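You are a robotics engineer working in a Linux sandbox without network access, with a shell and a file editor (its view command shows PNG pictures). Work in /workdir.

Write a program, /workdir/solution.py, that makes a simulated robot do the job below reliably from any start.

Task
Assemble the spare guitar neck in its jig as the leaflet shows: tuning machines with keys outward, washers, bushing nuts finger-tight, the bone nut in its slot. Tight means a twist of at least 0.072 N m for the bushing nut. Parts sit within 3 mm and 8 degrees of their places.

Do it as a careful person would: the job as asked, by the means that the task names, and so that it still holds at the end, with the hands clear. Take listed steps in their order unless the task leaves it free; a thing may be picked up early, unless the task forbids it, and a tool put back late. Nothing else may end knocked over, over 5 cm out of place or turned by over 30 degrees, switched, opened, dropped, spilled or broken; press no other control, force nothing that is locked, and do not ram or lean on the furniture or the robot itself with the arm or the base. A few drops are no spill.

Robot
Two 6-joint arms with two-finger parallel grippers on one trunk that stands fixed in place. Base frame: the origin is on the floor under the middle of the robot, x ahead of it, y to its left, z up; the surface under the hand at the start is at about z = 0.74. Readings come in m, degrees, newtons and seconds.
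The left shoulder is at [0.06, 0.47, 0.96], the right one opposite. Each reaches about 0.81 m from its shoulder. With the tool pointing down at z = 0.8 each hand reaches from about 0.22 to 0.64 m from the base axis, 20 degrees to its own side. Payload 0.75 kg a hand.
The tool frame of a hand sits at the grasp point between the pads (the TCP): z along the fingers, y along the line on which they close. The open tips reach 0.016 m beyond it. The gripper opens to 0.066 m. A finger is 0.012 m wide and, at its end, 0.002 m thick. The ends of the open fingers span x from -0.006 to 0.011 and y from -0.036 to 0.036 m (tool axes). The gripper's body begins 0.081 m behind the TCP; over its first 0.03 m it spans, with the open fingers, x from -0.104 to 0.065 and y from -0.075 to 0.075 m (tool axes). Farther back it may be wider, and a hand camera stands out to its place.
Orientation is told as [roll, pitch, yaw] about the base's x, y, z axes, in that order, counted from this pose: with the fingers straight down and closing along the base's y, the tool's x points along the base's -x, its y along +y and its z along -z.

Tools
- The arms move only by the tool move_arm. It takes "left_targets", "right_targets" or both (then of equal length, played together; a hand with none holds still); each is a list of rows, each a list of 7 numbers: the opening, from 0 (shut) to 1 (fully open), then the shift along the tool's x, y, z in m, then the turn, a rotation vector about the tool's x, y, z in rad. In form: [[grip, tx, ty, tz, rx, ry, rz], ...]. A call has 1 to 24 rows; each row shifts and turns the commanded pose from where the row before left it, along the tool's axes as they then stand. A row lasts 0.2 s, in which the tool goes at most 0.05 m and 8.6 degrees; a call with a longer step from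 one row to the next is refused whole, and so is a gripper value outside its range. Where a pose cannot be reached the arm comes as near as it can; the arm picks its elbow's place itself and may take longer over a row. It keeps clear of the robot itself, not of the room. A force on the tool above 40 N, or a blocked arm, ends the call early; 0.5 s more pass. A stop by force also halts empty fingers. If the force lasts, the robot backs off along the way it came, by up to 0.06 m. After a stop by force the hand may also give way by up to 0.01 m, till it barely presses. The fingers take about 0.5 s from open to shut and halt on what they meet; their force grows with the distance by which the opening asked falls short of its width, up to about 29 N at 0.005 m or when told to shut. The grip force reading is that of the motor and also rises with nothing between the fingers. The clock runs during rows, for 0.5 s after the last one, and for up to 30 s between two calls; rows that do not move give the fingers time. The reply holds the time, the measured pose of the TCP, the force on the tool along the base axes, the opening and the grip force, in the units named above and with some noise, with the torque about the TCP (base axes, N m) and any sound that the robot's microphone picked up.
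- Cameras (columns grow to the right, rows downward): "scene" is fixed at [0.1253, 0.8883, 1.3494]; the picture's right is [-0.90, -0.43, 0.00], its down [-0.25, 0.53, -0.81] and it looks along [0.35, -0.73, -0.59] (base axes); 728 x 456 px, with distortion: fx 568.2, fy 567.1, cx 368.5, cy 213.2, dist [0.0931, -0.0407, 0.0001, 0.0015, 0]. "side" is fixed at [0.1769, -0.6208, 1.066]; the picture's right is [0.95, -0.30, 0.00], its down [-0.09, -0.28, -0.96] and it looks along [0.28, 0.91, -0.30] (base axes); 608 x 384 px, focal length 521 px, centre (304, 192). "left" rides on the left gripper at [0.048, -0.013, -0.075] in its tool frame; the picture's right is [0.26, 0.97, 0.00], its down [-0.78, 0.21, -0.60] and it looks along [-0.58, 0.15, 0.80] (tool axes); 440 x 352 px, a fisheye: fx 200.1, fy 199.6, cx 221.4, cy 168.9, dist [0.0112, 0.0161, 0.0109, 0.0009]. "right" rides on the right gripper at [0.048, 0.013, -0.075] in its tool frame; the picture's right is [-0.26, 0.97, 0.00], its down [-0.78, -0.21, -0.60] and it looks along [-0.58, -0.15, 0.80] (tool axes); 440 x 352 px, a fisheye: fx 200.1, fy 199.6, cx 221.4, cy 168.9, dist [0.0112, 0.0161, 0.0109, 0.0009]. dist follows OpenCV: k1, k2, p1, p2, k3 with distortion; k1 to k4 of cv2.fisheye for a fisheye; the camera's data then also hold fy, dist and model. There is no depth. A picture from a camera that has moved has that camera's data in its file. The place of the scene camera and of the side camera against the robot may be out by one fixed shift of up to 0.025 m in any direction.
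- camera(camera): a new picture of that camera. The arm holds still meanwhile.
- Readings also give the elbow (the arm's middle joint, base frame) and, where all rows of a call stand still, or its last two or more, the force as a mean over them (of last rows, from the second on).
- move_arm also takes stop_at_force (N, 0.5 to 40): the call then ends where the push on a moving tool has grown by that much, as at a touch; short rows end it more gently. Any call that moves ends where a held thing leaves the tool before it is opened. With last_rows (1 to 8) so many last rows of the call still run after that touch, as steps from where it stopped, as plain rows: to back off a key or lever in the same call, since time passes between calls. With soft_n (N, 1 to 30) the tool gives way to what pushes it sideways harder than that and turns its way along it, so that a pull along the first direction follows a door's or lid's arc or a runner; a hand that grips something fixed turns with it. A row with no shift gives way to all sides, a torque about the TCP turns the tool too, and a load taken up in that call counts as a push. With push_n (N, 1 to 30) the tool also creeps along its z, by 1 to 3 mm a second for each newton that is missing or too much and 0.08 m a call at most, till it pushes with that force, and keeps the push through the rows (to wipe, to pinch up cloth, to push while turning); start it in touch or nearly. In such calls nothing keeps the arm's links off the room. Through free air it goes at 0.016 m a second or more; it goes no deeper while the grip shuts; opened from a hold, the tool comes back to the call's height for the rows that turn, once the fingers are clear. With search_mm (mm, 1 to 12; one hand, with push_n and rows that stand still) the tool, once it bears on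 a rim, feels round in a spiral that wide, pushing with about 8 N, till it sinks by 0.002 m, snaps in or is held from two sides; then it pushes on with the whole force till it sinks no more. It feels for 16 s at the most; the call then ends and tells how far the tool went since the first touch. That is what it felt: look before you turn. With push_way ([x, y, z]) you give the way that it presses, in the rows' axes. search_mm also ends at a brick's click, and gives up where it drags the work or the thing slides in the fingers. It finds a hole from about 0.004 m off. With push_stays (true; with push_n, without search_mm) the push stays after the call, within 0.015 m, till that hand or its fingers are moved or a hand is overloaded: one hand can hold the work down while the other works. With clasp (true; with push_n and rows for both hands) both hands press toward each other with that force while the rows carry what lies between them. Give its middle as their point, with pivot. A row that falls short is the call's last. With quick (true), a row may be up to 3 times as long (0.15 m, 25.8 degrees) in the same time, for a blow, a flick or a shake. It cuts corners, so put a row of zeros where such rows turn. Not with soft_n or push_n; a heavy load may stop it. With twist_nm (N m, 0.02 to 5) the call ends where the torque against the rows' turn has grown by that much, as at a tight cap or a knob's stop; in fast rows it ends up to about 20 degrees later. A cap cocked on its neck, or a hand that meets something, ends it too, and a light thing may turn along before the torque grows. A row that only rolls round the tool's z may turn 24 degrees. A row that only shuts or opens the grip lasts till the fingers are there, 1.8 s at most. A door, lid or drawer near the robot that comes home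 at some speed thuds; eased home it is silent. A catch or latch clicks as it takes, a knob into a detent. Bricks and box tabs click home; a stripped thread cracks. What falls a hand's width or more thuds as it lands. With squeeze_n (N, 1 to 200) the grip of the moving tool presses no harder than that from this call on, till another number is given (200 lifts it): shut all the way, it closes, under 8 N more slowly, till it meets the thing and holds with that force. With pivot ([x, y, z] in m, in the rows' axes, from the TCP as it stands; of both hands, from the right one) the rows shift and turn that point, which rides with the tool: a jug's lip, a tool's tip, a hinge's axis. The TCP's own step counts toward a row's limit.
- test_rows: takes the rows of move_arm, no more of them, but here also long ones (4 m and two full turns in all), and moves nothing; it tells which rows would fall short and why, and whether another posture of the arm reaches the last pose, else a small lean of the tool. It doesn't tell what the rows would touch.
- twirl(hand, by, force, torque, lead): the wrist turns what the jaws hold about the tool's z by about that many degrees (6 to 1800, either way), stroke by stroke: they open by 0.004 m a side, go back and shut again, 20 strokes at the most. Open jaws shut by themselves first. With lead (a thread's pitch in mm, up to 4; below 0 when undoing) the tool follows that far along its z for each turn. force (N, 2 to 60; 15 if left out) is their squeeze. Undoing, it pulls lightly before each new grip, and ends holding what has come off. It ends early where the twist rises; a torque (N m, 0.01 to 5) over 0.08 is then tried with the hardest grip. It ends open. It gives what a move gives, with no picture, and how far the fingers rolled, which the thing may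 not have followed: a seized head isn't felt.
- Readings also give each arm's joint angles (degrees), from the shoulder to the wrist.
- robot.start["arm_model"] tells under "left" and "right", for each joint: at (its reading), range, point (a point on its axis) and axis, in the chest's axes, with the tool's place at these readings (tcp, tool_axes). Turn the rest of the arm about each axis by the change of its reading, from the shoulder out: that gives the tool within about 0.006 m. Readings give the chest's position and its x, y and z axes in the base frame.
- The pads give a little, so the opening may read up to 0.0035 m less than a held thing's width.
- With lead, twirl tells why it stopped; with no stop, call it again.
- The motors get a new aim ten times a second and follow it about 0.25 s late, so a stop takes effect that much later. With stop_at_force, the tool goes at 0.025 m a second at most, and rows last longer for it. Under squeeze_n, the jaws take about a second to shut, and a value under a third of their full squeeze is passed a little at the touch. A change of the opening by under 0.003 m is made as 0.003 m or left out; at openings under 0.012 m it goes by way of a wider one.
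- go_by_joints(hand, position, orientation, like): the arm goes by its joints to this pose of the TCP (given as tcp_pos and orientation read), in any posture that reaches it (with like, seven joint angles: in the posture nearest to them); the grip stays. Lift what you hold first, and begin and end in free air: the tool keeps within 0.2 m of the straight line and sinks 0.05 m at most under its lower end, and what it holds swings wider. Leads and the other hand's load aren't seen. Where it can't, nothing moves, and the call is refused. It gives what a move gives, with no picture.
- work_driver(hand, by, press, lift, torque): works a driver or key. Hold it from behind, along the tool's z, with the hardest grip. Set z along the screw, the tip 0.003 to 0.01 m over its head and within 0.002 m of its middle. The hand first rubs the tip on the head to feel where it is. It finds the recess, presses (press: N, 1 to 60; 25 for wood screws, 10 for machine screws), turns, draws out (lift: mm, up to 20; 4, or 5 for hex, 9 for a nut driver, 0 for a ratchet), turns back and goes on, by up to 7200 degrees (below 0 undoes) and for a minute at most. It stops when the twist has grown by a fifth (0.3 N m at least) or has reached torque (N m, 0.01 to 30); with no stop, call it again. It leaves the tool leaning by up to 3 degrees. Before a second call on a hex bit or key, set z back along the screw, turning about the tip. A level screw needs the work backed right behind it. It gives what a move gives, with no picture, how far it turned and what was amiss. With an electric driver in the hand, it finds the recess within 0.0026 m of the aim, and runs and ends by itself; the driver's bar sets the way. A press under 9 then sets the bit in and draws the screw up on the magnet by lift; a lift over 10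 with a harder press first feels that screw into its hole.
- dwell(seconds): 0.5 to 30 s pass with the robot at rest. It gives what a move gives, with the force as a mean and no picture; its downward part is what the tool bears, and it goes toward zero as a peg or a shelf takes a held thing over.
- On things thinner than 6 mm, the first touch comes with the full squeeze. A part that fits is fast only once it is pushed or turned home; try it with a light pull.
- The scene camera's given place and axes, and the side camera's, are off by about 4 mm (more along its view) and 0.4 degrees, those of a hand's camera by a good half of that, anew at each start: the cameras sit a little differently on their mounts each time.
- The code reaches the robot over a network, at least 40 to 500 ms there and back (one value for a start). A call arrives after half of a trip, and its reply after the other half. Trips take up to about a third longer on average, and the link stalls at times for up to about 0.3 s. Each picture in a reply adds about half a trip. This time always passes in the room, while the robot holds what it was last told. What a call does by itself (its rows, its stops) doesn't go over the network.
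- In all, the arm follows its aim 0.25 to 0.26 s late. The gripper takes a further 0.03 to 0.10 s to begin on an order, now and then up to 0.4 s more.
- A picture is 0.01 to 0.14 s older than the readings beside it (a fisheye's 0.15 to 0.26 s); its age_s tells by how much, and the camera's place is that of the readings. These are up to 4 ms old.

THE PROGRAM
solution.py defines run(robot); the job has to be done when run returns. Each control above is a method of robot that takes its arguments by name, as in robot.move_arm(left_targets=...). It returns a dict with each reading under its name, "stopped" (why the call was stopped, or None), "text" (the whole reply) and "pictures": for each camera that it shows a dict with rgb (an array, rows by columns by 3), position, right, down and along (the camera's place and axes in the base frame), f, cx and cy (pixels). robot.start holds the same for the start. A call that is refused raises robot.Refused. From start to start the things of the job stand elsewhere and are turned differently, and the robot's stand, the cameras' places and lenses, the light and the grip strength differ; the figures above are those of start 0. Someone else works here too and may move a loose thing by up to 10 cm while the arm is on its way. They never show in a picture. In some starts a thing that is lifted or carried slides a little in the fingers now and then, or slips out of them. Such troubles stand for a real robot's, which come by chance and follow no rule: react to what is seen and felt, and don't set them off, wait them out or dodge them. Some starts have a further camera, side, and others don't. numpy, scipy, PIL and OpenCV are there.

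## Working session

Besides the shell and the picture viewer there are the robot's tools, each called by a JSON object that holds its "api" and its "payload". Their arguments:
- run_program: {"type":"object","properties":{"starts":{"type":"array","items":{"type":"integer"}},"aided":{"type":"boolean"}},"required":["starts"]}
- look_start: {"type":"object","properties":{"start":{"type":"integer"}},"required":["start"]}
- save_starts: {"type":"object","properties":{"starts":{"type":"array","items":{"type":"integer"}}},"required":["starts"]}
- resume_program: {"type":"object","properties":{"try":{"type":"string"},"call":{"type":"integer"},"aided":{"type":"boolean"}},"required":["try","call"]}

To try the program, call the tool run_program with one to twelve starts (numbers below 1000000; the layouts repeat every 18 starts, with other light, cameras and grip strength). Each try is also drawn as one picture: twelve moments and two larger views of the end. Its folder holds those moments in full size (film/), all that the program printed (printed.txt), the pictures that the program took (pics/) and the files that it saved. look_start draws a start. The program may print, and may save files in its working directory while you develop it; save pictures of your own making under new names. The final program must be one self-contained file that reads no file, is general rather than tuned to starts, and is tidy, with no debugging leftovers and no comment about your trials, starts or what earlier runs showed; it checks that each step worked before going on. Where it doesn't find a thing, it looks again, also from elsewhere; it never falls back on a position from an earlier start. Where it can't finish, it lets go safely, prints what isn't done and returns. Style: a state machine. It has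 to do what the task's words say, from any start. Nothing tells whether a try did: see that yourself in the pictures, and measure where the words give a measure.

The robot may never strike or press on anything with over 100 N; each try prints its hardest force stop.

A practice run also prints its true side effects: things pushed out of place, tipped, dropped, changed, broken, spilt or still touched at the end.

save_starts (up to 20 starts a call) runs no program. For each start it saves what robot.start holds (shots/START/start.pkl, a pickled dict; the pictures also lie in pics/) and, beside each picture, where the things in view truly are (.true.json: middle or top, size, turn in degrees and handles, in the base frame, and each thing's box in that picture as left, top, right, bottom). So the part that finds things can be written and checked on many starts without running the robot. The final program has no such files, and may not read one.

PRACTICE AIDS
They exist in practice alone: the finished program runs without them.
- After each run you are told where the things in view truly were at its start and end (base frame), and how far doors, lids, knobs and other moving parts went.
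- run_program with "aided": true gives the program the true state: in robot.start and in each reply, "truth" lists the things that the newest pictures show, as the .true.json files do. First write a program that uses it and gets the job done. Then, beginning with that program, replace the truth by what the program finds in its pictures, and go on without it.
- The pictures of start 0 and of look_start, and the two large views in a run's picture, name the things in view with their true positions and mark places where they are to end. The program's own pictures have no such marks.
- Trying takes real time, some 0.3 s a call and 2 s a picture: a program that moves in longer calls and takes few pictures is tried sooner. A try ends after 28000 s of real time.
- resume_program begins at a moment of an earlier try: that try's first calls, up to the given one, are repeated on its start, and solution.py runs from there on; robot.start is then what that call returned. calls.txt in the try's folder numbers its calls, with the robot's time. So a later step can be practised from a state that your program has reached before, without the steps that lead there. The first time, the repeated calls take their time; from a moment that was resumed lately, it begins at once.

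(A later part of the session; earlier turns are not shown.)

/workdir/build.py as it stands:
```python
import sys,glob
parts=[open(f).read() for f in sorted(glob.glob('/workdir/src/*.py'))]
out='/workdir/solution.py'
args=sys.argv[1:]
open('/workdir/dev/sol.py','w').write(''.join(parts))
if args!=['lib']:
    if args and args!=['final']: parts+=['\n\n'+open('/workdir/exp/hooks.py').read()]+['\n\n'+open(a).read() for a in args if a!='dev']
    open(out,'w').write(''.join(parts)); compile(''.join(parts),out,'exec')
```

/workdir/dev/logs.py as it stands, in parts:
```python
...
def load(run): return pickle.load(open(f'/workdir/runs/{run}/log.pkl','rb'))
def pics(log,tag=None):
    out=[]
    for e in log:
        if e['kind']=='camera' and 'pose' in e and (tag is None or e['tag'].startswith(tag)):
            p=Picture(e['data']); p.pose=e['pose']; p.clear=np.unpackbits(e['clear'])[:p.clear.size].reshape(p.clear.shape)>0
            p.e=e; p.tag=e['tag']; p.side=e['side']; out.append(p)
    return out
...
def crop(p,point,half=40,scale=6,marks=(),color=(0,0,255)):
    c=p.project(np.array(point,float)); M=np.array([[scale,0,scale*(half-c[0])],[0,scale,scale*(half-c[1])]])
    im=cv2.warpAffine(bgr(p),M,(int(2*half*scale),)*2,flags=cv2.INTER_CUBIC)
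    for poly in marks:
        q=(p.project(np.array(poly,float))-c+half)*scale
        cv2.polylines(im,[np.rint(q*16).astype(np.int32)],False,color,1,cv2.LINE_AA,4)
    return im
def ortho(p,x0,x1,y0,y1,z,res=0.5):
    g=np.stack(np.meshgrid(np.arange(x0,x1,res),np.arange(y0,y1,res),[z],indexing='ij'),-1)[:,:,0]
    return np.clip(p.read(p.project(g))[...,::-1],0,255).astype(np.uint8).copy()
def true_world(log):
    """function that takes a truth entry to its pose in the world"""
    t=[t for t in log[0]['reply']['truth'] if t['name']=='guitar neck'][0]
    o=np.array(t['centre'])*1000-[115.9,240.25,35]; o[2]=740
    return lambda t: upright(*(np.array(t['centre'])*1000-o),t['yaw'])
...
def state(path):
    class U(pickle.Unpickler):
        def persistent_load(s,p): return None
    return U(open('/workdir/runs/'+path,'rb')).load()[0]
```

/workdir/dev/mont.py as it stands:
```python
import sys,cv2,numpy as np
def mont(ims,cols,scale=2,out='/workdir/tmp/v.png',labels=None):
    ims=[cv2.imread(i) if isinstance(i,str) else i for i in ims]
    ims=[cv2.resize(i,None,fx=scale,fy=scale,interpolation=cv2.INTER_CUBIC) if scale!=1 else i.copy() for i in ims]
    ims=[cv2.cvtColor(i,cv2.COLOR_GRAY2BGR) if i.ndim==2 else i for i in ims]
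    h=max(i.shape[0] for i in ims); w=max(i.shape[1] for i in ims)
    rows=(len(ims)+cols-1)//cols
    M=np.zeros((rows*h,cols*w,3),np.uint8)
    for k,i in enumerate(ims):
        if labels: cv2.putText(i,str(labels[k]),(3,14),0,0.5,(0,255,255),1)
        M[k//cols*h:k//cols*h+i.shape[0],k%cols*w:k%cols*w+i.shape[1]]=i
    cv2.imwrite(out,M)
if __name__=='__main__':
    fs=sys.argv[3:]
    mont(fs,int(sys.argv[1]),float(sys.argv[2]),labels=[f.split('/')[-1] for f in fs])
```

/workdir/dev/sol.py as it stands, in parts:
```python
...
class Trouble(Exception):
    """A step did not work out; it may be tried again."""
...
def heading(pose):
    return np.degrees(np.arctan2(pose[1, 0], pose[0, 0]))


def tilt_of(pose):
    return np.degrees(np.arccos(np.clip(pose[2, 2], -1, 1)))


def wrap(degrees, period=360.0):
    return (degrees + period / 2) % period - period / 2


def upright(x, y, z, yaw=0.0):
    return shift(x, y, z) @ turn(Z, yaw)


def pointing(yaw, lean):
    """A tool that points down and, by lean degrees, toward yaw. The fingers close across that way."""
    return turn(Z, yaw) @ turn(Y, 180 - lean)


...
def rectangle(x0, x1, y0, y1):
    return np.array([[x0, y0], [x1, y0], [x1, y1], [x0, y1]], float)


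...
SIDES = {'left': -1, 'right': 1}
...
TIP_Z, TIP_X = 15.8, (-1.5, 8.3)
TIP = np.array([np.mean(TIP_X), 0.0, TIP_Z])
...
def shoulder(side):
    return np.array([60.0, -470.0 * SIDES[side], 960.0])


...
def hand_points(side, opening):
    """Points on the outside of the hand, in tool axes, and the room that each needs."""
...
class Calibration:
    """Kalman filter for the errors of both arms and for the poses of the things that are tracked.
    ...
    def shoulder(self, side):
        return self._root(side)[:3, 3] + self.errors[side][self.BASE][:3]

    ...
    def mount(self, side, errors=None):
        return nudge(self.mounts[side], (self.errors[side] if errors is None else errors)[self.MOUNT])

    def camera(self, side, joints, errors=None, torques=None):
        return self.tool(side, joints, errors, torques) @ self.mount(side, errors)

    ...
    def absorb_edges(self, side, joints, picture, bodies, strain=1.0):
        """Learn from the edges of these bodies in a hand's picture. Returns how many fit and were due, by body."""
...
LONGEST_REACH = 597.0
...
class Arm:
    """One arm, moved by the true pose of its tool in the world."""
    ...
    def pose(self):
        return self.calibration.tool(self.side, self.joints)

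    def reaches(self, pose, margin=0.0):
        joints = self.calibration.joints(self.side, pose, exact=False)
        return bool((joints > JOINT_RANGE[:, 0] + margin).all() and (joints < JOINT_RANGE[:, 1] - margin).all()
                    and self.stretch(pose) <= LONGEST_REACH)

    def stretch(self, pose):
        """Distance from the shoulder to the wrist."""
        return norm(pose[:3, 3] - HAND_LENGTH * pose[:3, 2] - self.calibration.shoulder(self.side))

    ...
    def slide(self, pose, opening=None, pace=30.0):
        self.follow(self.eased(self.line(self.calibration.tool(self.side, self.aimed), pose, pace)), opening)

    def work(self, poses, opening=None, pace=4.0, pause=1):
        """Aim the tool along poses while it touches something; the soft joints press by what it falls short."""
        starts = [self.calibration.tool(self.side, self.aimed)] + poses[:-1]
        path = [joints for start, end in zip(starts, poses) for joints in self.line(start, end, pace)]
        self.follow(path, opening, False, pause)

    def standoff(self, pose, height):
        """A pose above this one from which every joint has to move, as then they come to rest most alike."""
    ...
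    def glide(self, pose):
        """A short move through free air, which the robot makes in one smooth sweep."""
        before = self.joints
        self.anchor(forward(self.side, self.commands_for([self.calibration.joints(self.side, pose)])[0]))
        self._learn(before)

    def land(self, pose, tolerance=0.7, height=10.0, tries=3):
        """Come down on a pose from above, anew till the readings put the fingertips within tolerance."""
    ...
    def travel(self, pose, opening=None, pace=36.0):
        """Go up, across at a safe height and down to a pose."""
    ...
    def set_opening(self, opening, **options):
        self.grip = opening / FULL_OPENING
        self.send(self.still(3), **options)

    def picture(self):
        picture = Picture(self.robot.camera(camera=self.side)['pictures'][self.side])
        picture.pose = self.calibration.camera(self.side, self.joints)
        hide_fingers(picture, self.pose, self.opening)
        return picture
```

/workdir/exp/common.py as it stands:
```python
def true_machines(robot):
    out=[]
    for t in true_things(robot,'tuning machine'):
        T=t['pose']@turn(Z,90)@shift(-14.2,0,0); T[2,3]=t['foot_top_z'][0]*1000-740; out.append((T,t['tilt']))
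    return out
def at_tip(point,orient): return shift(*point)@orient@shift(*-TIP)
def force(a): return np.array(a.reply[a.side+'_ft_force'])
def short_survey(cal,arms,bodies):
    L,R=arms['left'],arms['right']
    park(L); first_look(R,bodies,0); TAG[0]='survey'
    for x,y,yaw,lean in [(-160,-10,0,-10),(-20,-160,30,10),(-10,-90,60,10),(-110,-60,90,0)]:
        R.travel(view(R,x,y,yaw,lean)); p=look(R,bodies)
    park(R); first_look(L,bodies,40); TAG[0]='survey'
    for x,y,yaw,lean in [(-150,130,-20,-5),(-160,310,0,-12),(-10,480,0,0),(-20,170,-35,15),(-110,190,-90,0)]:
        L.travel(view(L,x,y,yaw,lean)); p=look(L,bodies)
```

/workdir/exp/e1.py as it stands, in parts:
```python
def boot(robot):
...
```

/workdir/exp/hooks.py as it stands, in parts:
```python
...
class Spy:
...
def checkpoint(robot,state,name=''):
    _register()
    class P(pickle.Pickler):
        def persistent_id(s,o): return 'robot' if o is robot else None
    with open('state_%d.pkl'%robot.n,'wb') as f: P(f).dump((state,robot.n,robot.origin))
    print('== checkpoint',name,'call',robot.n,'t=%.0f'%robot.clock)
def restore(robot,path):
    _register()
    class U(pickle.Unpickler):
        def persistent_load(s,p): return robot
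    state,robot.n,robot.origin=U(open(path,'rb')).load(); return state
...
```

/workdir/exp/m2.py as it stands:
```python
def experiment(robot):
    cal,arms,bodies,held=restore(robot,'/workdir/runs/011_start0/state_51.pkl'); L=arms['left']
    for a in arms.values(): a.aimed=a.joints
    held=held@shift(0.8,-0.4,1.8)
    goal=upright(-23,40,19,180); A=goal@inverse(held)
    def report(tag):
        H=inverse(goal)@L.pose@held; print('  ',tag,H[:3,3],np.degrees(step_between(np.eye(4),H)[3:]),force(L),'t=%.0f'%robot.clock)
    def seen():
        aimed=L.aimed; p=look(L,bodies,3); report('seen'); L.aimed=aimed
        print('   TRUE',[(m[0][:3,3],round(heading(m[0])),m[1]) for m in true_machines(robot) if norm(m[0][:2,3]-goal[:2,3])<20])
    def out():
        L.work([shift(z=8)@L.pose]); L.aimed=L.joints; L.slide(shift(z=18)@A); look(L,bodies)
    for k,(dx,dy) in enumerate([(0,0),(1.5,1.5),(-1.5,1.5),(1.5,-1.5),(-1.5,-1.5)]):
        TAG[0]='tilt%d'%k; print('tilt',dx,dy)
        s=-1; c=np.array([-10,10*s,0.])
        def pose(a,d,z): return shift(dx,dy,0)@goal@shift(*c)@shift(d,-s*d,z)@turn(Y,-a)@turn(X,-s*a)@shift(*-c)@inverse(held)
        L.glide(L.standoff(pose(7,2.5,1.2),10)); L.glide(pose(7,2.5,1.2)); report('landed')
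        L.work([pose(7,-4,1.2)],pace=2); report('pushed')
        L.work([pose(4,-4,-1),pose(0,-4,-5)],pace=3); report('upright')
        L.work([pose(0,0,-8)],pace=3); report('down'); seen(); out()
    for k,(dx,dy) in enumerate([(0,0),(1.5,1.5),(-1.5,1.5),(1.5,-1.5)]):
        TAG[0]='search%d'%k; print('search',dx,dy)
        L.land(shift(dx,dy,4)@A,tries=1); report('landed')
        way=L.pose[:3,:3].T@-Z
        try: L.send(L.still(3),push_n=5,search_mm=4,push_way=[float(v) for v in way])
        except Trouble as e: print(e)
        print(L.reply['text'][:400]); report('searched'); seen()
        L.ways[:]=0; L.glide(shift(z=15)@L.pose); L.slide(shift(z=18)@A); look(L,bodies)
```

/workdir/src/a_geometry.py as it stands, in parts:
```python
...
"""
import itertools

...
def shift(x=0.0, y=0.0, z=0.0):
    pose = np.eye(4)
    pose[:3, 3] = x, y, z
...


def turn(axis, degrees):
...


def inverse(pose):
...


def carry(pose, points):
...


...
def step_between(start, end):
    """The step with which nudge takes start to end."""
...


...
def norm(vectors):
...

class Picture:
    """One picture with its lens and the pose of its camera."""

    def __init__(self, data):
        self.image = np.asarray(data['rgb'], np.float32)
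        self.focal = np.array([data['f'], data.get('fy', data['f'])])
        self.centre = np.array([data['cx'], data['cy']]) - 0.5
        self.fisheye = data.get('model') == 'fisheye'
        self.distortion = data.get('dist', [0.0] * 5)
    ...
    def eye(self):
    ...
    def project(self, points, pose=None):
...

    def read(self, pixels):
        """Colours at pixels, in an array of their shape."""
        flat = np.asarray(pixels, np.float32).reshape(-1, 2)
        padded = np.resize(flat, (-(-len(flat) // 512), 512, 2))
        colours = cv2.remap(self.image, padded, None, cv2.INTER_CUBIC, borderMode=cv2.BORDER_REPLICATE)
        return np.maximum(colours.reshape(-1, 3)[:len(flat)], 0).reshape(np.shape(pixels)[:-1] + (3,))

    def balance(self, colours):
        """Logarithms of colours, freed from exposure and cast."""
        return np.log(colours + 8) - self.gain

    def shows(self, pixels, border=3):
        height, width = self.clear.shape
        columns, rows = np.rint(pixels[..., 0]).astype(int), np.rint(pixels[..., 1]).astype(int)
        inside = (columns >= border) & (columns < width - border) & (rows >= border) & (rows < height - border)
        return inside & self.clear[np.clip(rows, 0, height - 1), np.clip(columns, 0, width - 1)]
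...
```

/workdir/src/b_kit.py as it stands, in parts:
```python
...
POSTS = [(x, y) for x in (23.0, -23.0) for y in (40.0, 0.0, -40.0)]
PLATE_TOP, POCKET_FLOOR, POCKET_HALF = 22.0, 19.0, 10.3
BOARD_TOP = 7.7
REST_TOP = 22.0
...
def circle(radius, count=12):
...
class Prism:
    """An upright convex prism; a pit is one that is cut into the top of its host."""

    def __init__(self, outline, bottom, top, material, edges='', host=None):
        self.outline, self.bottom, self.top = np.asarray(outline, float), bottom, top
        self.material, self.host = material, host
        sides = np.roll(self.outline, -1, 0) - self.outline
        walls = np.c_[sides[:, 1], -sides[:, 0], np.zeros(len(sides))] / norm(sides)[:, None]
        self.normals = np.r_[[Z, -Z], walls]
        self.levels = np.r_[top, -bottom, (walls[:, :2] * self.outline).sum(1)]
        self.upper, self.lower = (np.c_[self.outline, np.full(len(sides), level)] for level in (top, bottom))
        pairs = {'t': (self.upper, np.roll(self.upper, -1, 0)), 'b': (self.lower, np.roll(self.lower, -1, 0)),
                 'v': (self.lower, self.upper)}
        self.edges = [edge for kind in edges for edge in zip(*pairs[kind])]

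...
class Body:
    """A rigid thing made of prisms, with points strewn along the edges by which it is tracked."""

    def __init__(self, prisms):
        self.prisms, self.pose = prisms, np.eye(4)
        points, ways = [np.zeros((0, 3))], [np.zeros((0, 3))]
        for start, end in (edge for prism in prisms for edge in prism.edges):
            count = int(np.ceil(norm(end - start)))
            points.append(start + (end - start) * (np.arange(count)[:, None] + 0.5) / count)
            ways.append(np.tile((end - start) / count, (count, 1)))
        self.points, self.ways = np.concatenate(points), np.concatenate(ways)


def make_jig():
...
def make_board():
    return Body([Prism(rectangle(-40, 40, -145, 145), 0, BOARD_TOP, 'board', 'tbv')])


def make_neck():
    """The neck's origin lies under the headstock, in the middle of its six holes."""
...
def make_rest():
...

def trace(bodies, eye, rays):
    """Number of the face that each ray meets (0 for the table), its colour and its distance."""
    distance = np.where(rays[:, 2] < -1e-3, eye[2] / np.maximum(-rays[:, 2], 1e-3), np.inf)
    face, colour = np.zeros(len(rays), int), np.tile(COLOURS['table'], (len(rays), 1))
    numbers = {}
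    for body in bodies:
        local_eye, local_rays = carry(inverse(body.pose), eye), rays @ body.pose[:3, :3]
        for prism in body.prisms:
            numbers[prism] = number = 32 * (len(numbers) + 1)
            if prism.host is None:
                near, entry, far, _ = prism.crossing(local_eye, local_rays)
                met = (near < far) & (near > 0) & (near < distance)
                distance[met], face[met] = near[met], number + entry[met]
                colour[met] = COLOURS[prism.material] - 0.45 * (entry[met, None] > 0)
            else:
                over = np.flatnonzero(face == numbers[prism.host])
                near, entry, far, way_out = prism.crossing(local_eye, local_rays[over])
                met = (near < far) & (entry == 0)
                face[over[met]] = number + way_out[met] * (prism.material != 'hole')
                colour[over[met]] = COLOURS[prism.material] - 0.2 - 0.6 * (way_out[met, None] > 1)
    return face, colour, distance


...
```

```bash
cd /workdir
cat > src/e_parts.py <<'E'


# ---------------------------------------------------------------- the small parts and how they are seen

class Outline:
    """Edges by which a bright metal part is recognised; either side of an edge may be the darker one."""

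    def __init__(self):
        self.points, self.ways, self.outward, self.radii, self.weights = [], [], [], [], []

    def _add(self, points, ways, outward, radius, weight):
        self.points += list(points)
        self.ways += list(ways)
        self.outward += list(outward)
        self.radii += [radius] * len(points)
        self.weights += [weight] * len(points)
        return self

    def rim(self, corners, height, weight=1.0, lower=False, each=1):
        """A level polygon; a lower rim shows only where it faces the camera."""
        corners = np.c_[corners, np.full(len(corners), height)]
        sides = np.repeat(np.roll(corners, -1, 0) - corners, each, 0)
        shares = np.tile((np.arange(each) + 1) / (each + 1), len(corners))[:, None]
        ways = sides / norm(sides)[:, None]
        return self._add(np.repeat(corners, each, 0) + shares * sides, ways, np.cross(ways, Z) * lower, 0.0, weight)

    def rod(self, start, end, radius, weight=1.0, count=6):
        points = np.linspace(start, end, count)
        ways = np.tile((points[1] - points[0]) / norm(points[1] - points[0]), (count, 1))
        return self._add(points, ways, 0 * ways, radius, weight)._add(points, ways, 0 * ways, -radius, weight)

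    def seen_from(self, eye):
        """Points, directions and weights of the edges that face an eye, given in the part's own frame."""
        points, ways = np.array(self.points), np.array(self.ways)
        sideways = np.cross(ways, eye - points)
        points = points + np.array(self.radii)[:, None] * sideways / (norm(sideways)[:, None] + 1e-9)
        facing = (np.array(self.outward) * (eye - points)).sum(1) >= 0
        return points[facing], ways[facing], np.array(self.weights)[facing]


def edge_evidence(picture, outline, poses, middle):
    """Sum of the picture's edges along the outline, for each of some poses near a middle one, and the weight seen."""
    points, ways, weights = outline.seen_from(carry(inverse(middle), picture.eye))
    pixels = picture.project(carry(middle, points))
    along = picture.project(carry(middle, points + 0.1 * ways)) - pixels
    along, shown = along / (norm(along)[:, None] + 1e-9), picture.shows(pixels)
    if not shown.any():
        return np.zeros(len(poses)), 0.0
    cosine, sine = along[shown].T
    tensor = picture.edges(picture.project(points[shown] @ poses[:, :3, :3].transpose(0, 2, 1) + poses[:, None, :3, 3]))
    across = np.maximum((tensor * np.c_[sine * sine, -2 * sine * cosine, cosine * cosine]).sum(-1), 0)
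    lengthwise = np.maximum(tensor[..., 0] + tensor[..., 2] - across, 0)
    return (np.log1p(np.sqrt(across) / 0.02) - np.log1p(np.sqrt(lengthwise) / 0.02)) @ weights[shown], weights[shown].sum()


def fit_outline(pictures, outline, pose, spread, rounds=7, count=400):
    """The pose, within about this spread along and about its own axes, at which the outline suits the pictures best."""
    random = np.random.default_rng(0)
    mean, root = np.zeros(6), np.diag(np.asarray(spread, float))
    for index in range(rounds):
        steps = mean + random.standard_normal((count * (3 if index == 0 else 1), 6)) @ root.T
        steps[0] = mean
        moves = np.tile(np.eye(4), (len(steps), 1, 1))
        moves[:, :3, :3], moves[:, :3, 3] = Rotation.from_rotvec(steps[:, 3:], degrees=True).as_matrix(), steps[:, :3]
        poses = pose @ moves
        sums, weights = zip(*(edge_evidence(picture, outline, poses, poses[0]) for picture in pictures))
        scores = np.sum(sums, 0) / max(np.sum(weights), 0.6 * np.sum(outline.weights))
        order = np.argsort(0.01 * ((steps / (np.asarray(spread) + 1e-9)) ** 2).sum(1) - scores)
        elite = steps[order[:12]]
        mean = elite[0] if index < 2 else elite.mean(0)
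        root = np.linalg.cholesky(np.cov(elite.T) + 0.12 * root @ root.T + 1e-12 * np.eye(6))
    return poses[order[0]], float(scores[order[0]])


def stadium(half_width, half_length, count=7):
    """Corners of a rectangle whose ends along y are rounded off."""
    angles = np.linspace(0, np.pi, count)
    cap = np.c_[half_width * np.cos(angles), half_length - half_width + half_width * np.sin(angles)]
    return np.r_[cap, -cap]
E
python3 - <<'E'
s=open('/workdir/src/a_geometry.py').read()
s=s.replace('''    def read(self, pixels):
        """Colours at pixels, in an array of their shape."""
        flat = np.asarray(pixels, np.float32).reshape(-1, 2)
        padded = np.resize(flat, (-(-len(flat) // 512), 512, 2))
        colours = cv2.remap(self.image, padded, None, cv2.INTER_CUBIC, borderMode=cv2.BORDER_REPLICATE)
        return np.maximum(colours.reshape(-1, 3)[:len(flat)], 0).reshape(np.shape(pixels)[:-1] + (3,))
''','''    def read(self, pixels):
        """Colours at pixels, in an array of their shape."""
        return np.maximum(sample(self.image, pixels, cv2.INTER_CUBIC), 0)

    @functools.cached_property
    def _tensor(self):
        logs = cv2.GaussianBlur(np.log(self.image + 30), (0, 0), 0.6)
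        logs = cv2.resize(logs, None, fx=2, fy=2, interpolation=cv2.INTER_CUBIC)
        right, down = (cv2.Sobel(logs, -1, *order, scale=0.25) for order in ((1, 0), (0, 1)))
        return np.stack([(right * right).mean(2), (right * down).mean(2), (down * down).mean(2)], -1)

    def edges(self, pixels):
        """Products of the slopes of brightness at pixels: right by right, right by down and down by down."""
        return sample(self._tensor, 2 * pixels + 0.5, cv2.INTER_LINEAR)
''')
s=s.replace('''class Picture:''','''def sample(image, pixels, interpolation):
    flat = np.asarray(pixels, np.float32).reshape(-1, 2)
    padded = np.resize(flat, (-(-len(flat) // 512), 512, 2))
    values = cv2.remap(image, padded, None, interpolation, borderMode=cv2.BORDER_REPLICATE)
    return values.reshape(-1, 3)[:len(flat)].reshape(np.shape(pixels)[:-1] + (3,))


class Picture:''')
s=s.replace("import itertools","import functools\nimport itertools")
open('/workdir/src/a_geometry.py','w').write(s)
E
cat >> dev/logs.py <<'E'
def overlay(p,outline,pose,half=50,scale=4,centre=(0,0,0)):
    pts,ways,w=outline.seen_from(carry(inverse(pose),p.eye))
    return crop(p,carry(pose,centre),half,scale,[carry(pose,[a-.5*b,a+.5*b]) for a,b in zip(pts,ways)])
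E
python3 build.py lib; cat > tmp/t.py <<'E'
import sys,time; sys.path.insert(0,'dev')
from logs import *
from scipy.optimize import minimize
def mk(d):
    hw,ht,bx,bw,bl,bt,bb,rs,rp,zs=d
    return Outline().rim(rectangle(-hw,hw,-hw,hw),ht,each=6).rim(stadium(bw,bl,9)+[bx,0],bt).rim(stadium(bw,bl,9)+[bx,0],bb,lower=True).rod([12,0,zs],[21,0,zs],rs,.6,4).rod([0,0,18],[0,0,36],rp,.6)
data=[]
for run in ['008_start0','008_start13','008_start23']:
  log=load(run); P=pics(log,'survey'); W=true_world(log)
  if run.endswith('23'): continue
  for t in log[0]['reply']['truth']:
    if t['name']=='tuning machine':
        T=W(t)@turn(Z,90)@shift(-14.2); T[2,3]=0
        ok=[p for p in P if p.shows(p.project(carry(T,[[0,0,10],[31,0,10]]))).all() and norm(p.eye-T[:3,3])<270]
        data+=[[p,T,[1,1,0,0,0,2]] for p in ok]
log=load('013_start0'); P=pics(log)
cal,arms,bodies,held=state('011_start0/state_51.pkl')
held=held@shift(1.2,0,1.6)
for p in P[:8]+pics(load('011_start0'))[14:19]:
    p.clear[:]=True
    data.append([p,p.pose@inverse(cal.mount('left'))@held,[1,1,1,0,1,0]])
print(len(data))
d=np.array([9.5,10.4,30.8,7.5,11,9,3,2,3,6.])
for it in range(3):
    t0=time.time(); O=mk(d); sc=[]
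    for e in data: e[1],s=fit_outline([e[0]],O,e[1],e[2]); sc.append(s)
    print(np.array(sc),time.time()-t0)
    for k in range(len(d)):
        vals=d[k]+np.arange(-1.2,1.21,.15); res=[]
        for v in vals:
            q=d.copy(); q[k]=v; O=mk(q)
            res.append(sum(edge_evidence(p,O,T[None],T)[0][0] for p,T,_ in data))
        d[k]=vals[np.argmax(res)]
    print(d)
O=mk(d)
for p,T,_ in data[-13:]:
    H=inverse(held)@cal.mount('left')@inverse(p.pose)@T; print(p.tag,H[:3,3],np.degrees(step_between(np.eye(4),H)[3:]),'world',T[:3,3])
mont([overlay(p,O,T,55,4,(14,0,12)) for p,T,_ in [data[-13],data[-10],data[-4]]]+[overlay(p,O,T,27.5,8,(14,0,12)) for p,T,_ in data[:9:3]],3,1)
E
python3 tmp/t.py
```

```text
30
[1.16 0.96 0.89 0.71 1.08 0.85 0.78 0.91 1.   0.93 1.17 0.88 1.08 1.08 1.17 1.36 0.87 0.96 0.92 0.92 0.98 0.9  0.93 0.95 0.93 0.8  0.92 0.75 0.91 0.92] 3.331050157546997
[ 9.2   9.95 30.95  7.2  11.    8.4   3.75  1.85  2.55  7.05]
[1.09 1.08 1.   0.77 1.13 0.94 0.84 0.95 1.01 0.97 1.2  0.89 1.14 1.12 1.24 1.43 0.97 1.09 1.03 1.08 1.11 1.02 0.99 1.1  1.07 0.87 1.   0.83 1.05 1.05] 1.4867162704467773
[ 9.2   9.8  31.1   7.2  11.    8.25  3.9   1.85  2.4   6.9 ]
[1.08 1.08 0.96 0.8  1.12 0.92 0.83 1.   1.02 0.95 1.23 0.89 1.14 1.09 1.24 1.37 1.   1.09 1.   1.13 1.08 1.01 1.06 1.09 1.09 0.94 1.02 0.85 1.03 1.06] 1.4027163982391357
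[ 9.2   9.5  31.1   7.2  11.    7.8   3.9   1.85  2.25  6.6 ]
tilt0 [-0.43 -0.11  0.98] [-0.  -0.7  0. ] world [-22.58  39.93  20.  ]
tilt0 [-0.57 -0.49  1.  ] [-0.   -0.55  0.  ] world [-24.89  39.83  36.74]
tilt1 [ 0.58 -0.12  1.8 ] [-0.   -2.07  0.  ] world [-23.4   39.87  20.69]
tilt1 [ 0.09 -0.31  1.57] [-0.   -1.55  0.  ] world [-22.44  36.17  43.49]
tilt2 [ 0.05 -0.    1.84] [-0.  -1.3  0. ] world [-23.19  39.92  20.88]
tilt2 [-0.35 -0.26  1.08] [-0.   -0.75  0.  ] world [-25.73  39.42  36.86]
tilt3 [ 0.08 -0.16  1.31] [-0.   -1.06  0.  ] world [-18.79  34.75  23.36]
tilt3 [-0.71 -0.29  0.98] [-0.   -0.14  0.  ] world [-24.76  40.08  37.66]
pick [0.37 1.71 1.55] [-0.  -1.9  0. ] world [-182.27  290.96    2.72]
pick [ 0.03 -0.03  1.16] [-0.   -1.93  0.  ] world [-181.91  289.01    2.01]
pick [-1.26 -0.64 -0.07] [-0.   -0.68  0.  ] world [-183.19  287.81   40.56]
above [-0.4  -0.46  0.79] [-0.   -0.58  0.  ] world [-24.94  40.53  47.18]
above [-0.26 -0.21  1.42] [-0.   -0.56  0.  ] world [-22.79  41.22  32.41]
```

View /workdir/tmp/v.png

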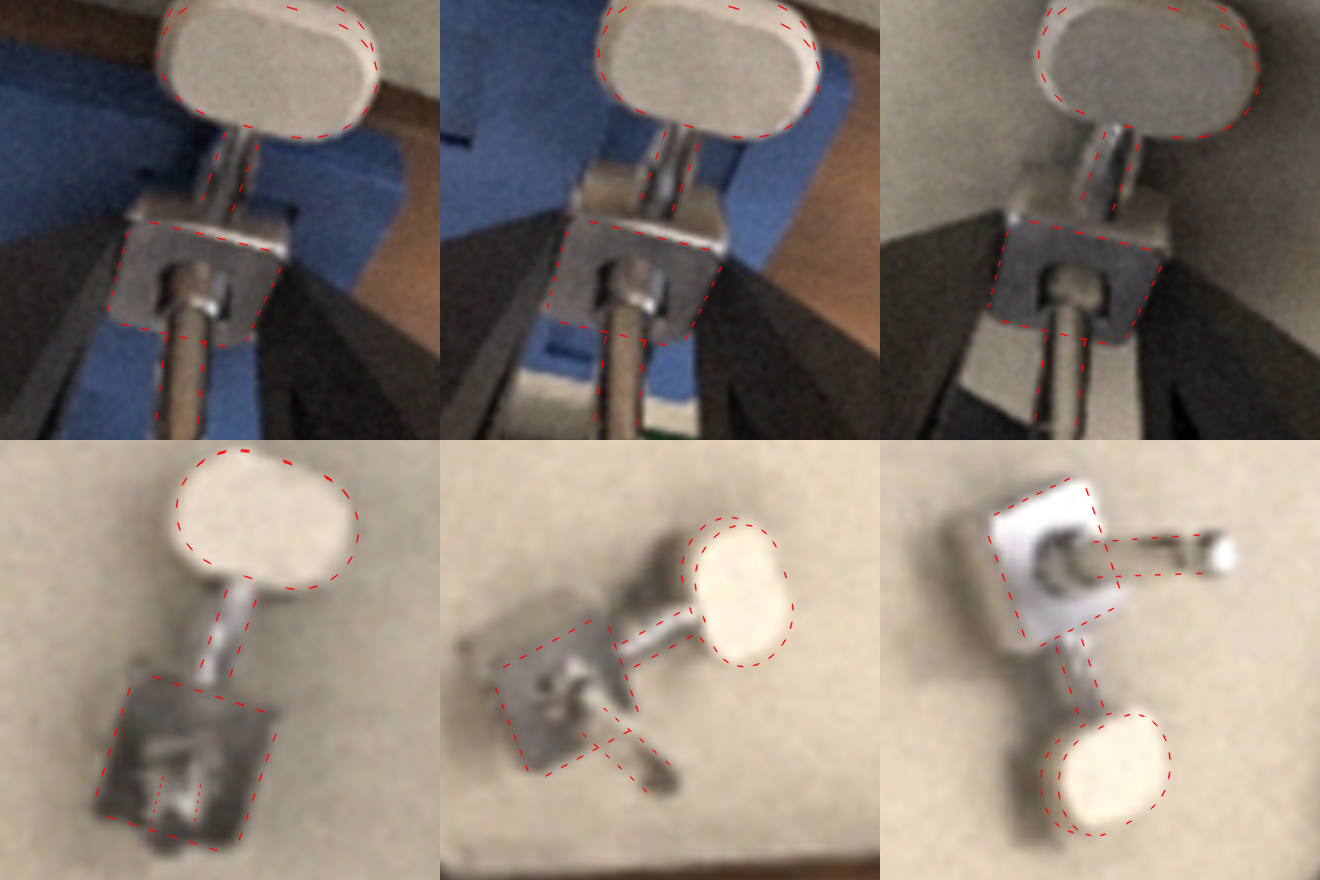

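```bash
cd /workdir; cat > tmp/t.py <<'E'
import sys,time; sys.path.insert(0,'dev')
from logs import *
ims=[]
for run in ['008_start0','008_start13']:
  log=load(run); P=pics(log,'survey'); W=true_world(log)
  for k in (0,5):
    im=ortho(P[k],-180,-88,-115,185,7.7,0.25); im[::40,::8]=(0,0,255); im[::8,::40]=(0,0,255); ims.append(im); print(P[k].eye)
  print([(t['name'][:3],W(t)[:3,3],t['tilt'],t['foot_top_z']) for t in log[0]['reply']['truth'] if t['name'] in('washer','bone nut')])
mont(ims,1,1)
E
python3 tmp/t.py
```

```text
[-158.2    -6.55  196.79]
[-150.27  131.02  200.76]
[('was', array([-134.1 ,  142.25,    9.  ]), 0, [0.748, 0.75]), ('was', array([-142.1 ,  101.25,    9.  ]), 0, [0.748, 0.75]), ('was', array([-114.1 ,   68.25,   17.  ]), 0, [0.756, 0.758]), ('was', array([-114.1 ,   32.25,   17.  ]), 0, [0.756, 0.758]), ('was', array([-154.1 ,   -3.75,    9.  ]), 0, [0.748, 0.75]), ('was', array([-114.1 ,  -39.75,   17.  ]), 0, [0.756, 0.758]), ('bon', array([-134.1 ,  -77.75,   20.  ]), 0, [0.755, 0.764])]
[-156.72  -12.33  201.26]
[-147.87  128.01  196.89]
[('was', array([-103.1 ,  143.25,   13.  ]), 35, [0.747, 0.759]), ('was', array([-114.1 ,  104.25,   17.  ]), 0, [0.756, 0.758]), ('was', array([-141.1 ,   69.25,    9.  ]), 0, [0.748, 0.75]), ('was', array([-114.1 ,   32.25,   17.  ]), 0, [0.756, 0.758]), ('was', array([-114.1 ,   -3.75,   17.  ]), 0, [0.756, 0.758]), ('was', array([-140.1 ,  -41.75,    9.  ]), 0, [0.748, 0.75]), ('bon', array([-134.1 ,  -77.75,   20.  ]), 0, [0.755, 0.764])]
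```

View /workdir/tmp/v.png

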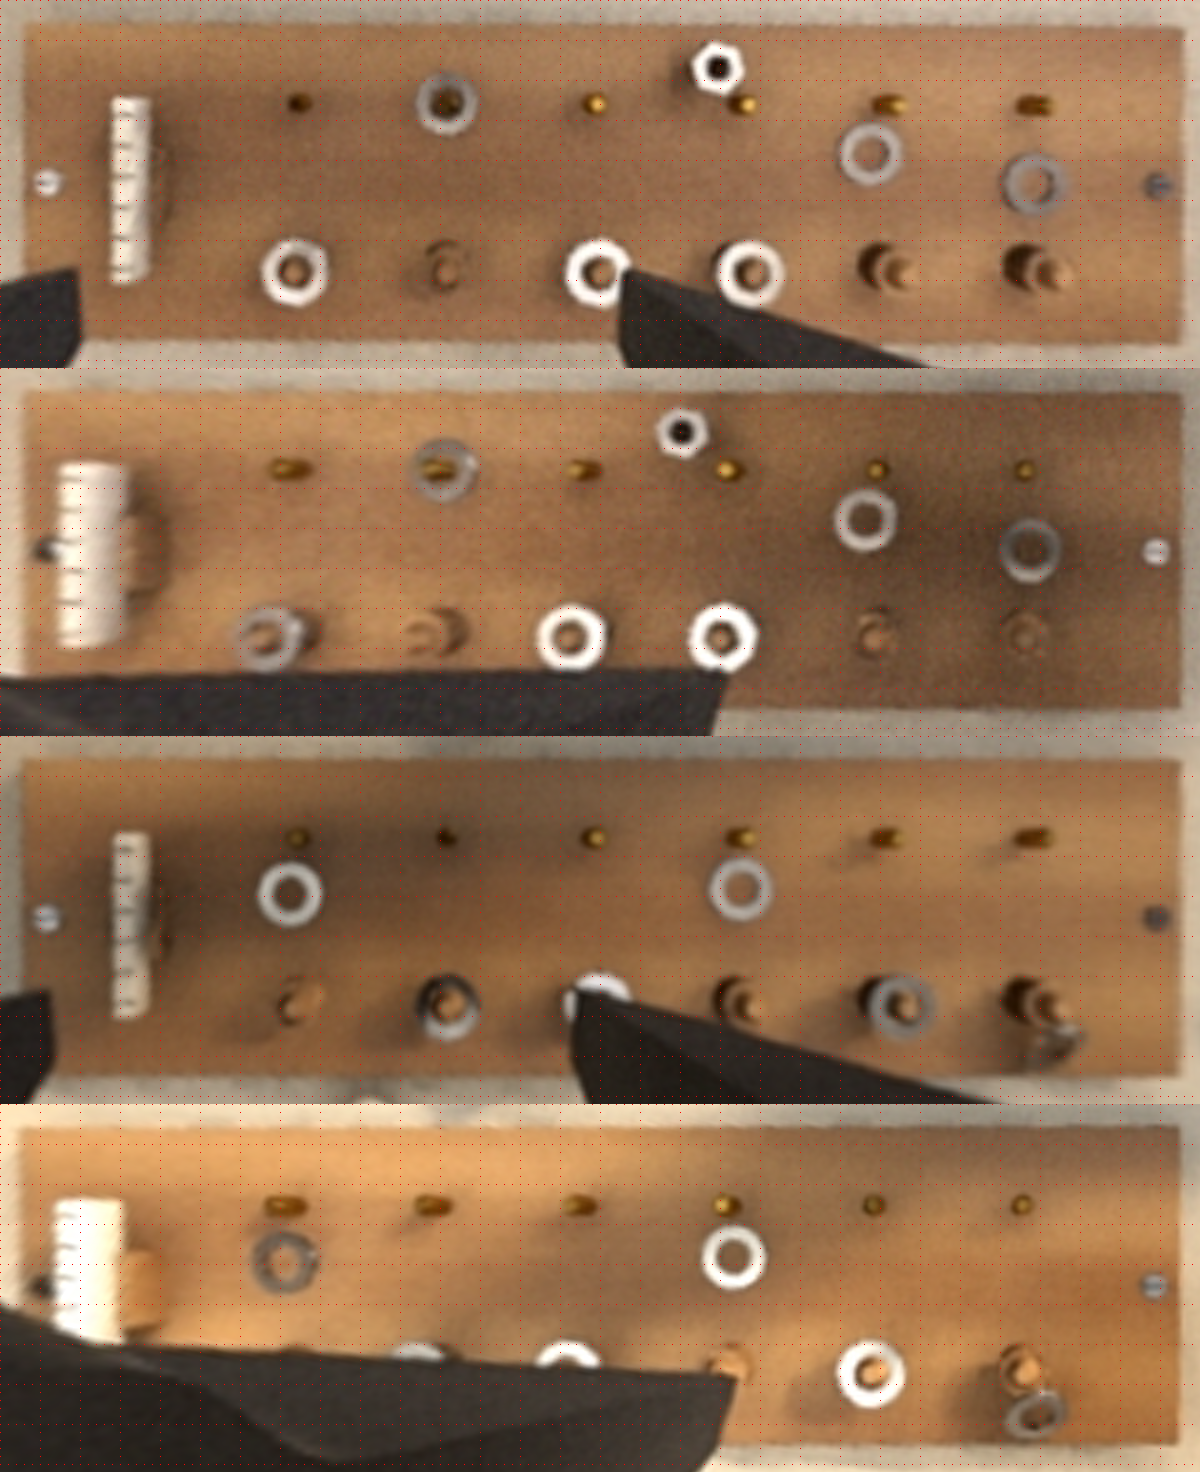

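```bash
cd /workdir; python3 - <<'E'
s=open('src/b_kit.py').read()
s=s.replace('''    return Body([Prism(rectangle(-40, 40, -145, 145), 0, BOARD_TOP, 'board', 'tbv')])
''','''    """The parts board with its brass pins, its stepped pegs and the bone nut's pedestal."""
    rows = np.arange(-75, 106, 36)
    return Body([Prism(rectangle(-40, 40, -145, 145), 0, BOARD_TOP, 'board', 'tbv')],
                [Prism(circle(radius, 8) + (x, y), BOARD_TOP, top) for y in rows
                 for x, radius, top in ((-20, 2.7, 16), (20, 6, PEG_SHOULDER), (20, 3.8, 21))]
                + [Prism(circle(10.5, 8) + (0, -113), BOARD_TOP, 15)])
''')
s=s.replace("BOARD_TOP = 7.7","BOARD_TOP, PEG_SHOULDER = 7.7, 16.0")
s=s.replace("def __init__(self, outline, bottom, top, material, edges='', host=None):","def __init__(self, outline, bottom, top, material=None, edges='', host=None):")
s=s.replace('''    """A rigid thing made of prisms, with points strewn along the edges by which it is tracked."""

    def __init__(self, prisms):
        self.prisms, self.pose = prisms, np.eye(4)
''','''    """A rigid thing made of prisms, with points strewn along the edges by which it is tracked.

    Its details count only as obstacles.
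    """

    def __init__(self, prisms, details=()):
        self.prisms, self.pose = prisms, np.eye(4)
        self.solids = [prism for prism in prisms if prism.host is None] + list(details)
''')
s=s.replace('''def trace(bodies, eye, rays):''','''def clearance(points, room, bodies):
    """How much more room than they need the points have from the bodies, up to 10 mm."""
    least = 10.0
    for body in bodies:
        local = carry(inverse(body.pose), points)
        low, high = local.min(0) - 16, local.max(0) + 16
        for prism in body.solids:
            if (prism.upper.max(0) > low).all() and (prism.lower.min(0) < high).all():
                least = min(least, ((local @ prism.normals.T - prism.levels).max(1) - room).min())
    return least


def trace(bodies, eye, rays):''')
open('src/b_kit.py','w').write(s)
E
cat >> src/e_parts.py <<'E'


def grip_at(point, yaw, lean):
    """The tool with the middle of its fingertips at a point."""
    return shift(*point) @ pointing(yaw, lean) @ shift(*-TIP)


def tip_rise(lean):
    """How far the middle of a leaning fingertip lies above its lower corner."""
    return (TIP_X[1] - TIP_X[0]) / 2 * abs(np.sin(np.radians(lean)))


class Part(Body):
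    """A loose part. Its origin lies in the middle of its underside."""

    def __init__(self, pose):
        super().__init__([], self.SOLIDS)
        self.pose, self.fitted = pose, False


class Machine(Part):
    """A tuning machine; its key points along x."""

    NAME, WIDTH, OPENING = 'tuning machine', 19.0, 30.0
    SOLIDS = [Prism(rectangle(-10, 10, -10, 10), 0, 11), Prism(circle(4, 8), 11, 41.5),
              Prism(rectangle(10, 24, -2.5, 2.5), 4, 10), Prism(stadium(7.8, 11.3, 4) + (31, 0), 4, 10)]
    OUTLINE = (Outline().rim(rectangle(-9.25, 9.25, -9.25, 9.25), 10.8, each=6)
               .rim(stadium(7.2, 11, 9) + (31.1, 0), 9.1).rim(stadium(7.2, 11, 9) + (31.1, 0), 5, lower=True)
               .rod((12, 0, 7.4), (21, 0, 7.4), 1.85, 0.6, 4).rod((0, 0, 19), (0, 0, 37), 2.5, 0.6))

    def grasps(self):
        return [grip_at((0, 0, 5.4 + tip_rise(lean)), yaw, lean) for yaw in (0, 180) for lean in range(-32, 33, 4)]
E
cat > src/f_shop.py <<'E'


# ---------------------------------------------------------------- the bench: what stands where, and what can be done

class Bench:
    """Both arms and everything on the table."""

    def __init__(self, robot):
        self.jig, self.board, self.neck, self.rest = self.bodies = [make_jig(), make_board(), make_neck(), make_rest()]
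        self.calibration = Calibration(robot.start, self.bodies)
        self.arms = [Arm(robot, side, self.calibration) for side in SIDES]
        self.left, self.right = self.arms
        self.parts = []

    def look(self, arm, strain=1.0):
        """A picture from an arm's camera, which also tells where that arm truly is."""
        picture = arm.picture()
        picture.fits = self.calibration.absorb_edges(arm.side, arm.joints, picture, self.bodies, strain)
        return picture

    def take(self, arm):
        """Send the other arm out of this one's way."""
        for other in self.arms:
            home = self.calibration.base @ shift(300, -380 * SIDES[other.side], 930) @ pointing(20 * SIDES[other.side], 0)
            if other is not arm and norm(other.pose[:3, 3] - home[:3, 3]) > 40:
                other.travel(home)
        return arm

    def room(self, arm, pose, opening, spared, heights=(0, 12, 30)):
        """Clearance of a hand that comes down to a pose, from everything but the spared things."""
        points, needed = hand_points(arm.side, opening)
        points = np.concatenate([carry(pose, points) + height * Z for height in heights])
        needed, low = np.tile(needed, len(heights)), points[:, 2] < 75
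        if not low.any():
            return 10.0
        obstacles = [thing for thing in self.bodies + self.parts if thing not in spared]
        return min(clearance(points[low], needed[low], obstacles), (points[:, 2] - needed).min() + 3)

    def merit(self, arm, part, grasp, poses):
        """How well an arm can hold a part by a grasp in all these poses; below zero where it can't."""
        if not all(arm.reaches(pose @ grasp, np.radians(4)) for pose in poses):
            return -10.0
        room = min(self.room(arm, pose @ grasp, part.OPENING, [part]) for pose in poses)
        slack = LONGEST_REACH - max(arm.stretch(pose @ grasp) for pose in poses)
        return room if room < 0 else min(room, 3.0) + min(slack, 10) / 10 + 1.5 * abs((poses[0] @ grasp)[2, 2]) ** 4

    def ways_to_hold(self, part, poses_for):
        """Arms and grasps that can do the poses which poses_for gives for an arm, with their merit."""
        ways = [(self.merit(arm, part, grasp, poses_for(arm)), arm, grasp)
                for arm in self.arms for grasp in part.grasps()]
        return sorted((way for way in ways if way[0] > 0), key=lambda way: -way[0])

    def best_way(self, part, ways, pose):
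        """Of these ways, the best that also works where the part has this pose."""
        best = (0.0, None, None)
        for merit, arm, grasp in ways:
            if merit > best[0]:
                best = max(best, (min(merit, self.merit(arm, part, grasp, [pose])), arm, grasp), key=lambda way: way[0])
        return best

    def stopover(self, part, ways):
        """Where to put a part down, and how, so that one of these ways can take it on: merit, arm, grasp, pose."""
        first_ways = self.ways_to_hold(part, lambda arm: [part.pose])
        corners = np.concatenate([np.r_[prism.lower, prism.upper] for prism in part.solids])
        others = [thing for thing in self.bodies + self.parts if thing is not part]
        best = (0.0, None, None, None)
        for x, y in [(-68, y) for y in (50, 25, 75, 0, 100, -25)] + [part.pose[:2, 3]]:
            for yaw in range(0, 360, 15):
                pose = upright(x, y, 0, yaw)
                room = clearance(carry(pose, corners), 2.0, others)
                if room > best[0]:
                    onward = self.best_way(part, ways, pose)[0]
                    if onward > best[0]:
                        merit, arm, grasp = self.best_way(part, first_ways, pose)
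                        best = max(best, (min(merit, onward, room), arm, grasp, pose), key=lambda way: way[0])
            if best[0] > 3:
                break
        return best
E
cat > src/g_skills.py <<'E'


# ---------------------------------------------------------------- handling parts

def sight(bench, pictures, part, spread):
    """Correct a part's pose from pictures of it."""
    pose, score = fit_outline(pictures, part.OUTLINE, part.pose, spread)
    print('   sight', step_between(part.pose, pose)[:3], round(wrap(heading(pose) - heading(part.pose)), 1), round(score, 2))
    if score < 0.5:
        raise Trouble(f'a {part.NAME} is not where it was')
    return pose


def pick(bench, arm, part, grasp):
    """Take a part and lift it; returns its pose in the hand."""
    bench.take(arm).travel(shift(z=45) @ part.pose @ grasp, part.OPENING)
    part.pose = sight(bench, [bench.look(arm)], part, (1.5, 1.5, 0.5, 0, 0, 2))
    arm.slide(shift(z=14) @ part.pose @ grasp)
    part.pose = sight(bench, [bench.look(arm)], part, (0.7, 0.7, 0.7, 0, 0, 1))
    miss = arm.land(part.pose @ grasp, 1.2)
    arm.set_opening(0)
    held = inverse(arm.pose) @ part.pose
    print('   picked', miss, arm.opening)
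    arm.load_depth = 10.0
    arm.slide(shift(z=15) @ arm.pose)
    return in_hand(bench, arm, part, held)


def in_hand(bench, arm, part, held):
    picture = bench.look(arm)
    part.pose = arm.pose @ held
    part.pose = sight(bench, [picture], part, (1, 0.5, 1, 0, 1.5, 0))
    return inverse(arm.pose) @ part.pose


def release(arm, part):
    """Let go without a jerk and draw the hand up."""
    arm.set_opening(part.OPENING)
    arm.load_depth = 0.0
    arm.slide(shift(z=40) @ arm.pose)


def put_down(bench, arm, part, held, pose):
    arm.travel(shift(z=14) @ pose @ inverse(held))
    held = in_hand(bench, arm, part, held)
    target = pose @ inverse(held)
    arm.land(shift(z=1.5) @ target, 1.5)
    arm.work([shift(z=-2) @ target])
    part.pose = arm.pose @ held
    part.pose = upright(*part.pose[:2, 3], pose[2, 3], heading(part.pose))
    release(arm, part)


def pocket_pose(post):
    return upright(*post, POCKET_FLOOR, 0 if post[0] > 0 else 180)


def cornered(arm, seat, tilt, inset, height):
    """A machine tipped onto the corner away from its key and toward the arm, so far in from the pocket's corner."""
    side = np.sign((arm.calibration.shoulder(arm.side) - seat[:3, 3]) @ seat[:3, 1])
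    corner = np.array([-9.6, 9.6 * side, 0])
    return (seat @ shift(*corner) @ shift(inset, -side * inset, height) @ turn(Y, -tilt) @ turn(X, -side * tilt)
            @ shift(*-corner))


def seat_machine(bench, arm, machine, held, seat):
    """Dip one corner into the pocket, slide it against both walls and stand the machine up there."""
    arm.travel(shift(z=16) @ seat @ inverse(held))
    for _ in range(5):
        held = in_hand(bench, arm, machine, held)

        def tool(*stage):
            return cornered(arm, seat, *stage) @ inverse(held)

        arm.glide(arm.standoff(tool(7, 2.5, 0), 10))
        arm.glide(tool(7, 2.5, 0))
        arm.work([tool(7, -3.5, -1), tool(4, -3.5, -2), tool(0, -3.5, -5), tool(0, 0, -6)], pace=3)
        off = inverse(seat) @ arm.pose @ held
        print('   seat', off[:3, 3], round(tilt_of(off), 1), round(heading(off), 1))
        if norm(off[:2, 3]) < 1.6 and off[2, 3] < 1.5:
            arm.work([tool(0, 0, -1.5)])
            machine.pose, machine.fitted = seat, True
            return release(arm, machine)
        arm.work([shift(z=8) @ arm.pose])
        arm.slide(shift(z=16) @ seat @ inverse(held))
    raise Trouble('a tuning machine does not go into its pocket')


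def fit_machine(bench, post):
    seat = pocket_pose(post)
    machines = [part for part in bench.parts if isinstance(part, Machine) and not part.fitted]
    while True:
        ways = bench.ways_to_hold(machines[0], lambda arm: [seat, cornered(arm, seat, 7, 2.5, 2)])
        plans = [(*bench.best_way(machine, ways, machine.pose), machine) for machine in machines]
        merit, arm, grasp, machine = max(plans, key=lambda plan: plan[0])
        if merit > 1.5:
            print('direct', post, arm.side, round(merit, 1), machine.pose[:2, 3], round(tilt_of(grasp)))
            return seat_machine(bench, arm, machine, pick(bench, arm, machine, grasp), seat)
        for machine in sorted(machines, key=lambda machine: machine.pose[1, 3]):
            merit, arm, grasp, pose = bench.stopover(machine, ways)
            if merit > 1.5:
                print('via', post, arm.side, round(merit, 1), machine.pose[:2, 3], round(tilt_of(grasp)), pose[:2, 3], heading(pose))
                put_down(bench, arm, machine, pick(bench, arm, machine, grasp), pose)
                break
        else:
            raise Trouble('no tuning machine can be reached')
E
cat > exp/m3.py <<'E'
def to_bench(robot,cal,arms,bodies):
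    b=Bench.__new__(Bench); b.jig,b.board,b.neck,b.rest=b.bodies=bodies; b.calibration=cal; b.arms=[arms['left'],arms['right']]; b.left,b.right=b.arms; b.parts=[]
    return b
def experiment(robot):
    cal,arms,bodies=boot(robot); M=true_machines(robot)
    short_survey(cal,arms,bodies); b=to_bench(robot,cal,arms,bodies)
    b.parts=[Machine(T) for T,_ in M]
    checkpoint(robot,b,'surveyed')
    for post in POSTS:
        TAG[0]='machine%d_%d'%post
        fit_machine(b,post); checkpoint(robot,b,str(post))
    b.left.picture(); robot.camera(camera='scene')
E
python3 build.py exp/e1.py exp/common.py exp/m3.py
cat > tmp/t.py <<'E'
import sys,time; sys.path.insert(0,'dev')
from logs import *
cal,arms,bodies=state('011_start0/state_32.pkl')
b=Bench.__new__(Bench); old=bodies; b.jig,b.board,b.neck,b.rest=b.bodies=[make_jig(),make_board(),make_neck(),make_rest()]
for n,o in zip(b.bodies,old): n.pose=o.pose
b.calibration=cal; b.arms=[arms['left'],arms['right']]
log=load('011_start0'); W=true_world(log)
b.parts=[]
for t in log[0]['reply']['truth']:
    if t['name']=='tuning machine':
        T=W(t)@turn(Z,90)@shift(-14.2); T[2,3]=0; b.parts.append(Machine(T))
for post in POSTS:
    t0=time.time(); seat=pocket_pose(post); machines=[m for m in b.parts if not m.fitted]
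    ways=b.ways_to_hold(machines[0],lambda arm:[seat,cornered(arm,seat,7,2.5,2)])
    print(post,[(round(m,1),a.side[0],round(180-tilt_of(g)),round(heading(g))) for m,a,g in ways])
    plans=[(*b.best_way(m,ways,m.pose),m) for m in machines]; print([round(p[0],1) for p in plans],time.time()-t0)
    merit,arm,grasp,m=max(plans,key=lambda p:p[0])
    if merit<1.5:
        m=min(machines,key=lambda m:m.pose[1,3]); r=b.stopover(m,ways); print('  via',r[0],r[3][:2,3],heading(r[3]),time.time()-t0)
    m.pose=seat; m.fitted=True
E
python3 tmp/t.py
```

```text
(23.0, 40.0) []
[0.0, 0.0, 0.0, 0.0, 0.0, 0.0] 0.024774789810180664Traceback (most recent call last):
  File "/workdir/tmp/t.py", line 19, in <module>
    m=min(machines,key=lambda m:m.pose[1,3]); r=b.stopover(m,ways); print('  via',r[0],r[3][:2,3],heading(r[3]),time.time()-t0)
                                                                                       ~~~~^^^^^^
TypeError: 'NoneType' object is not subscriptable
```

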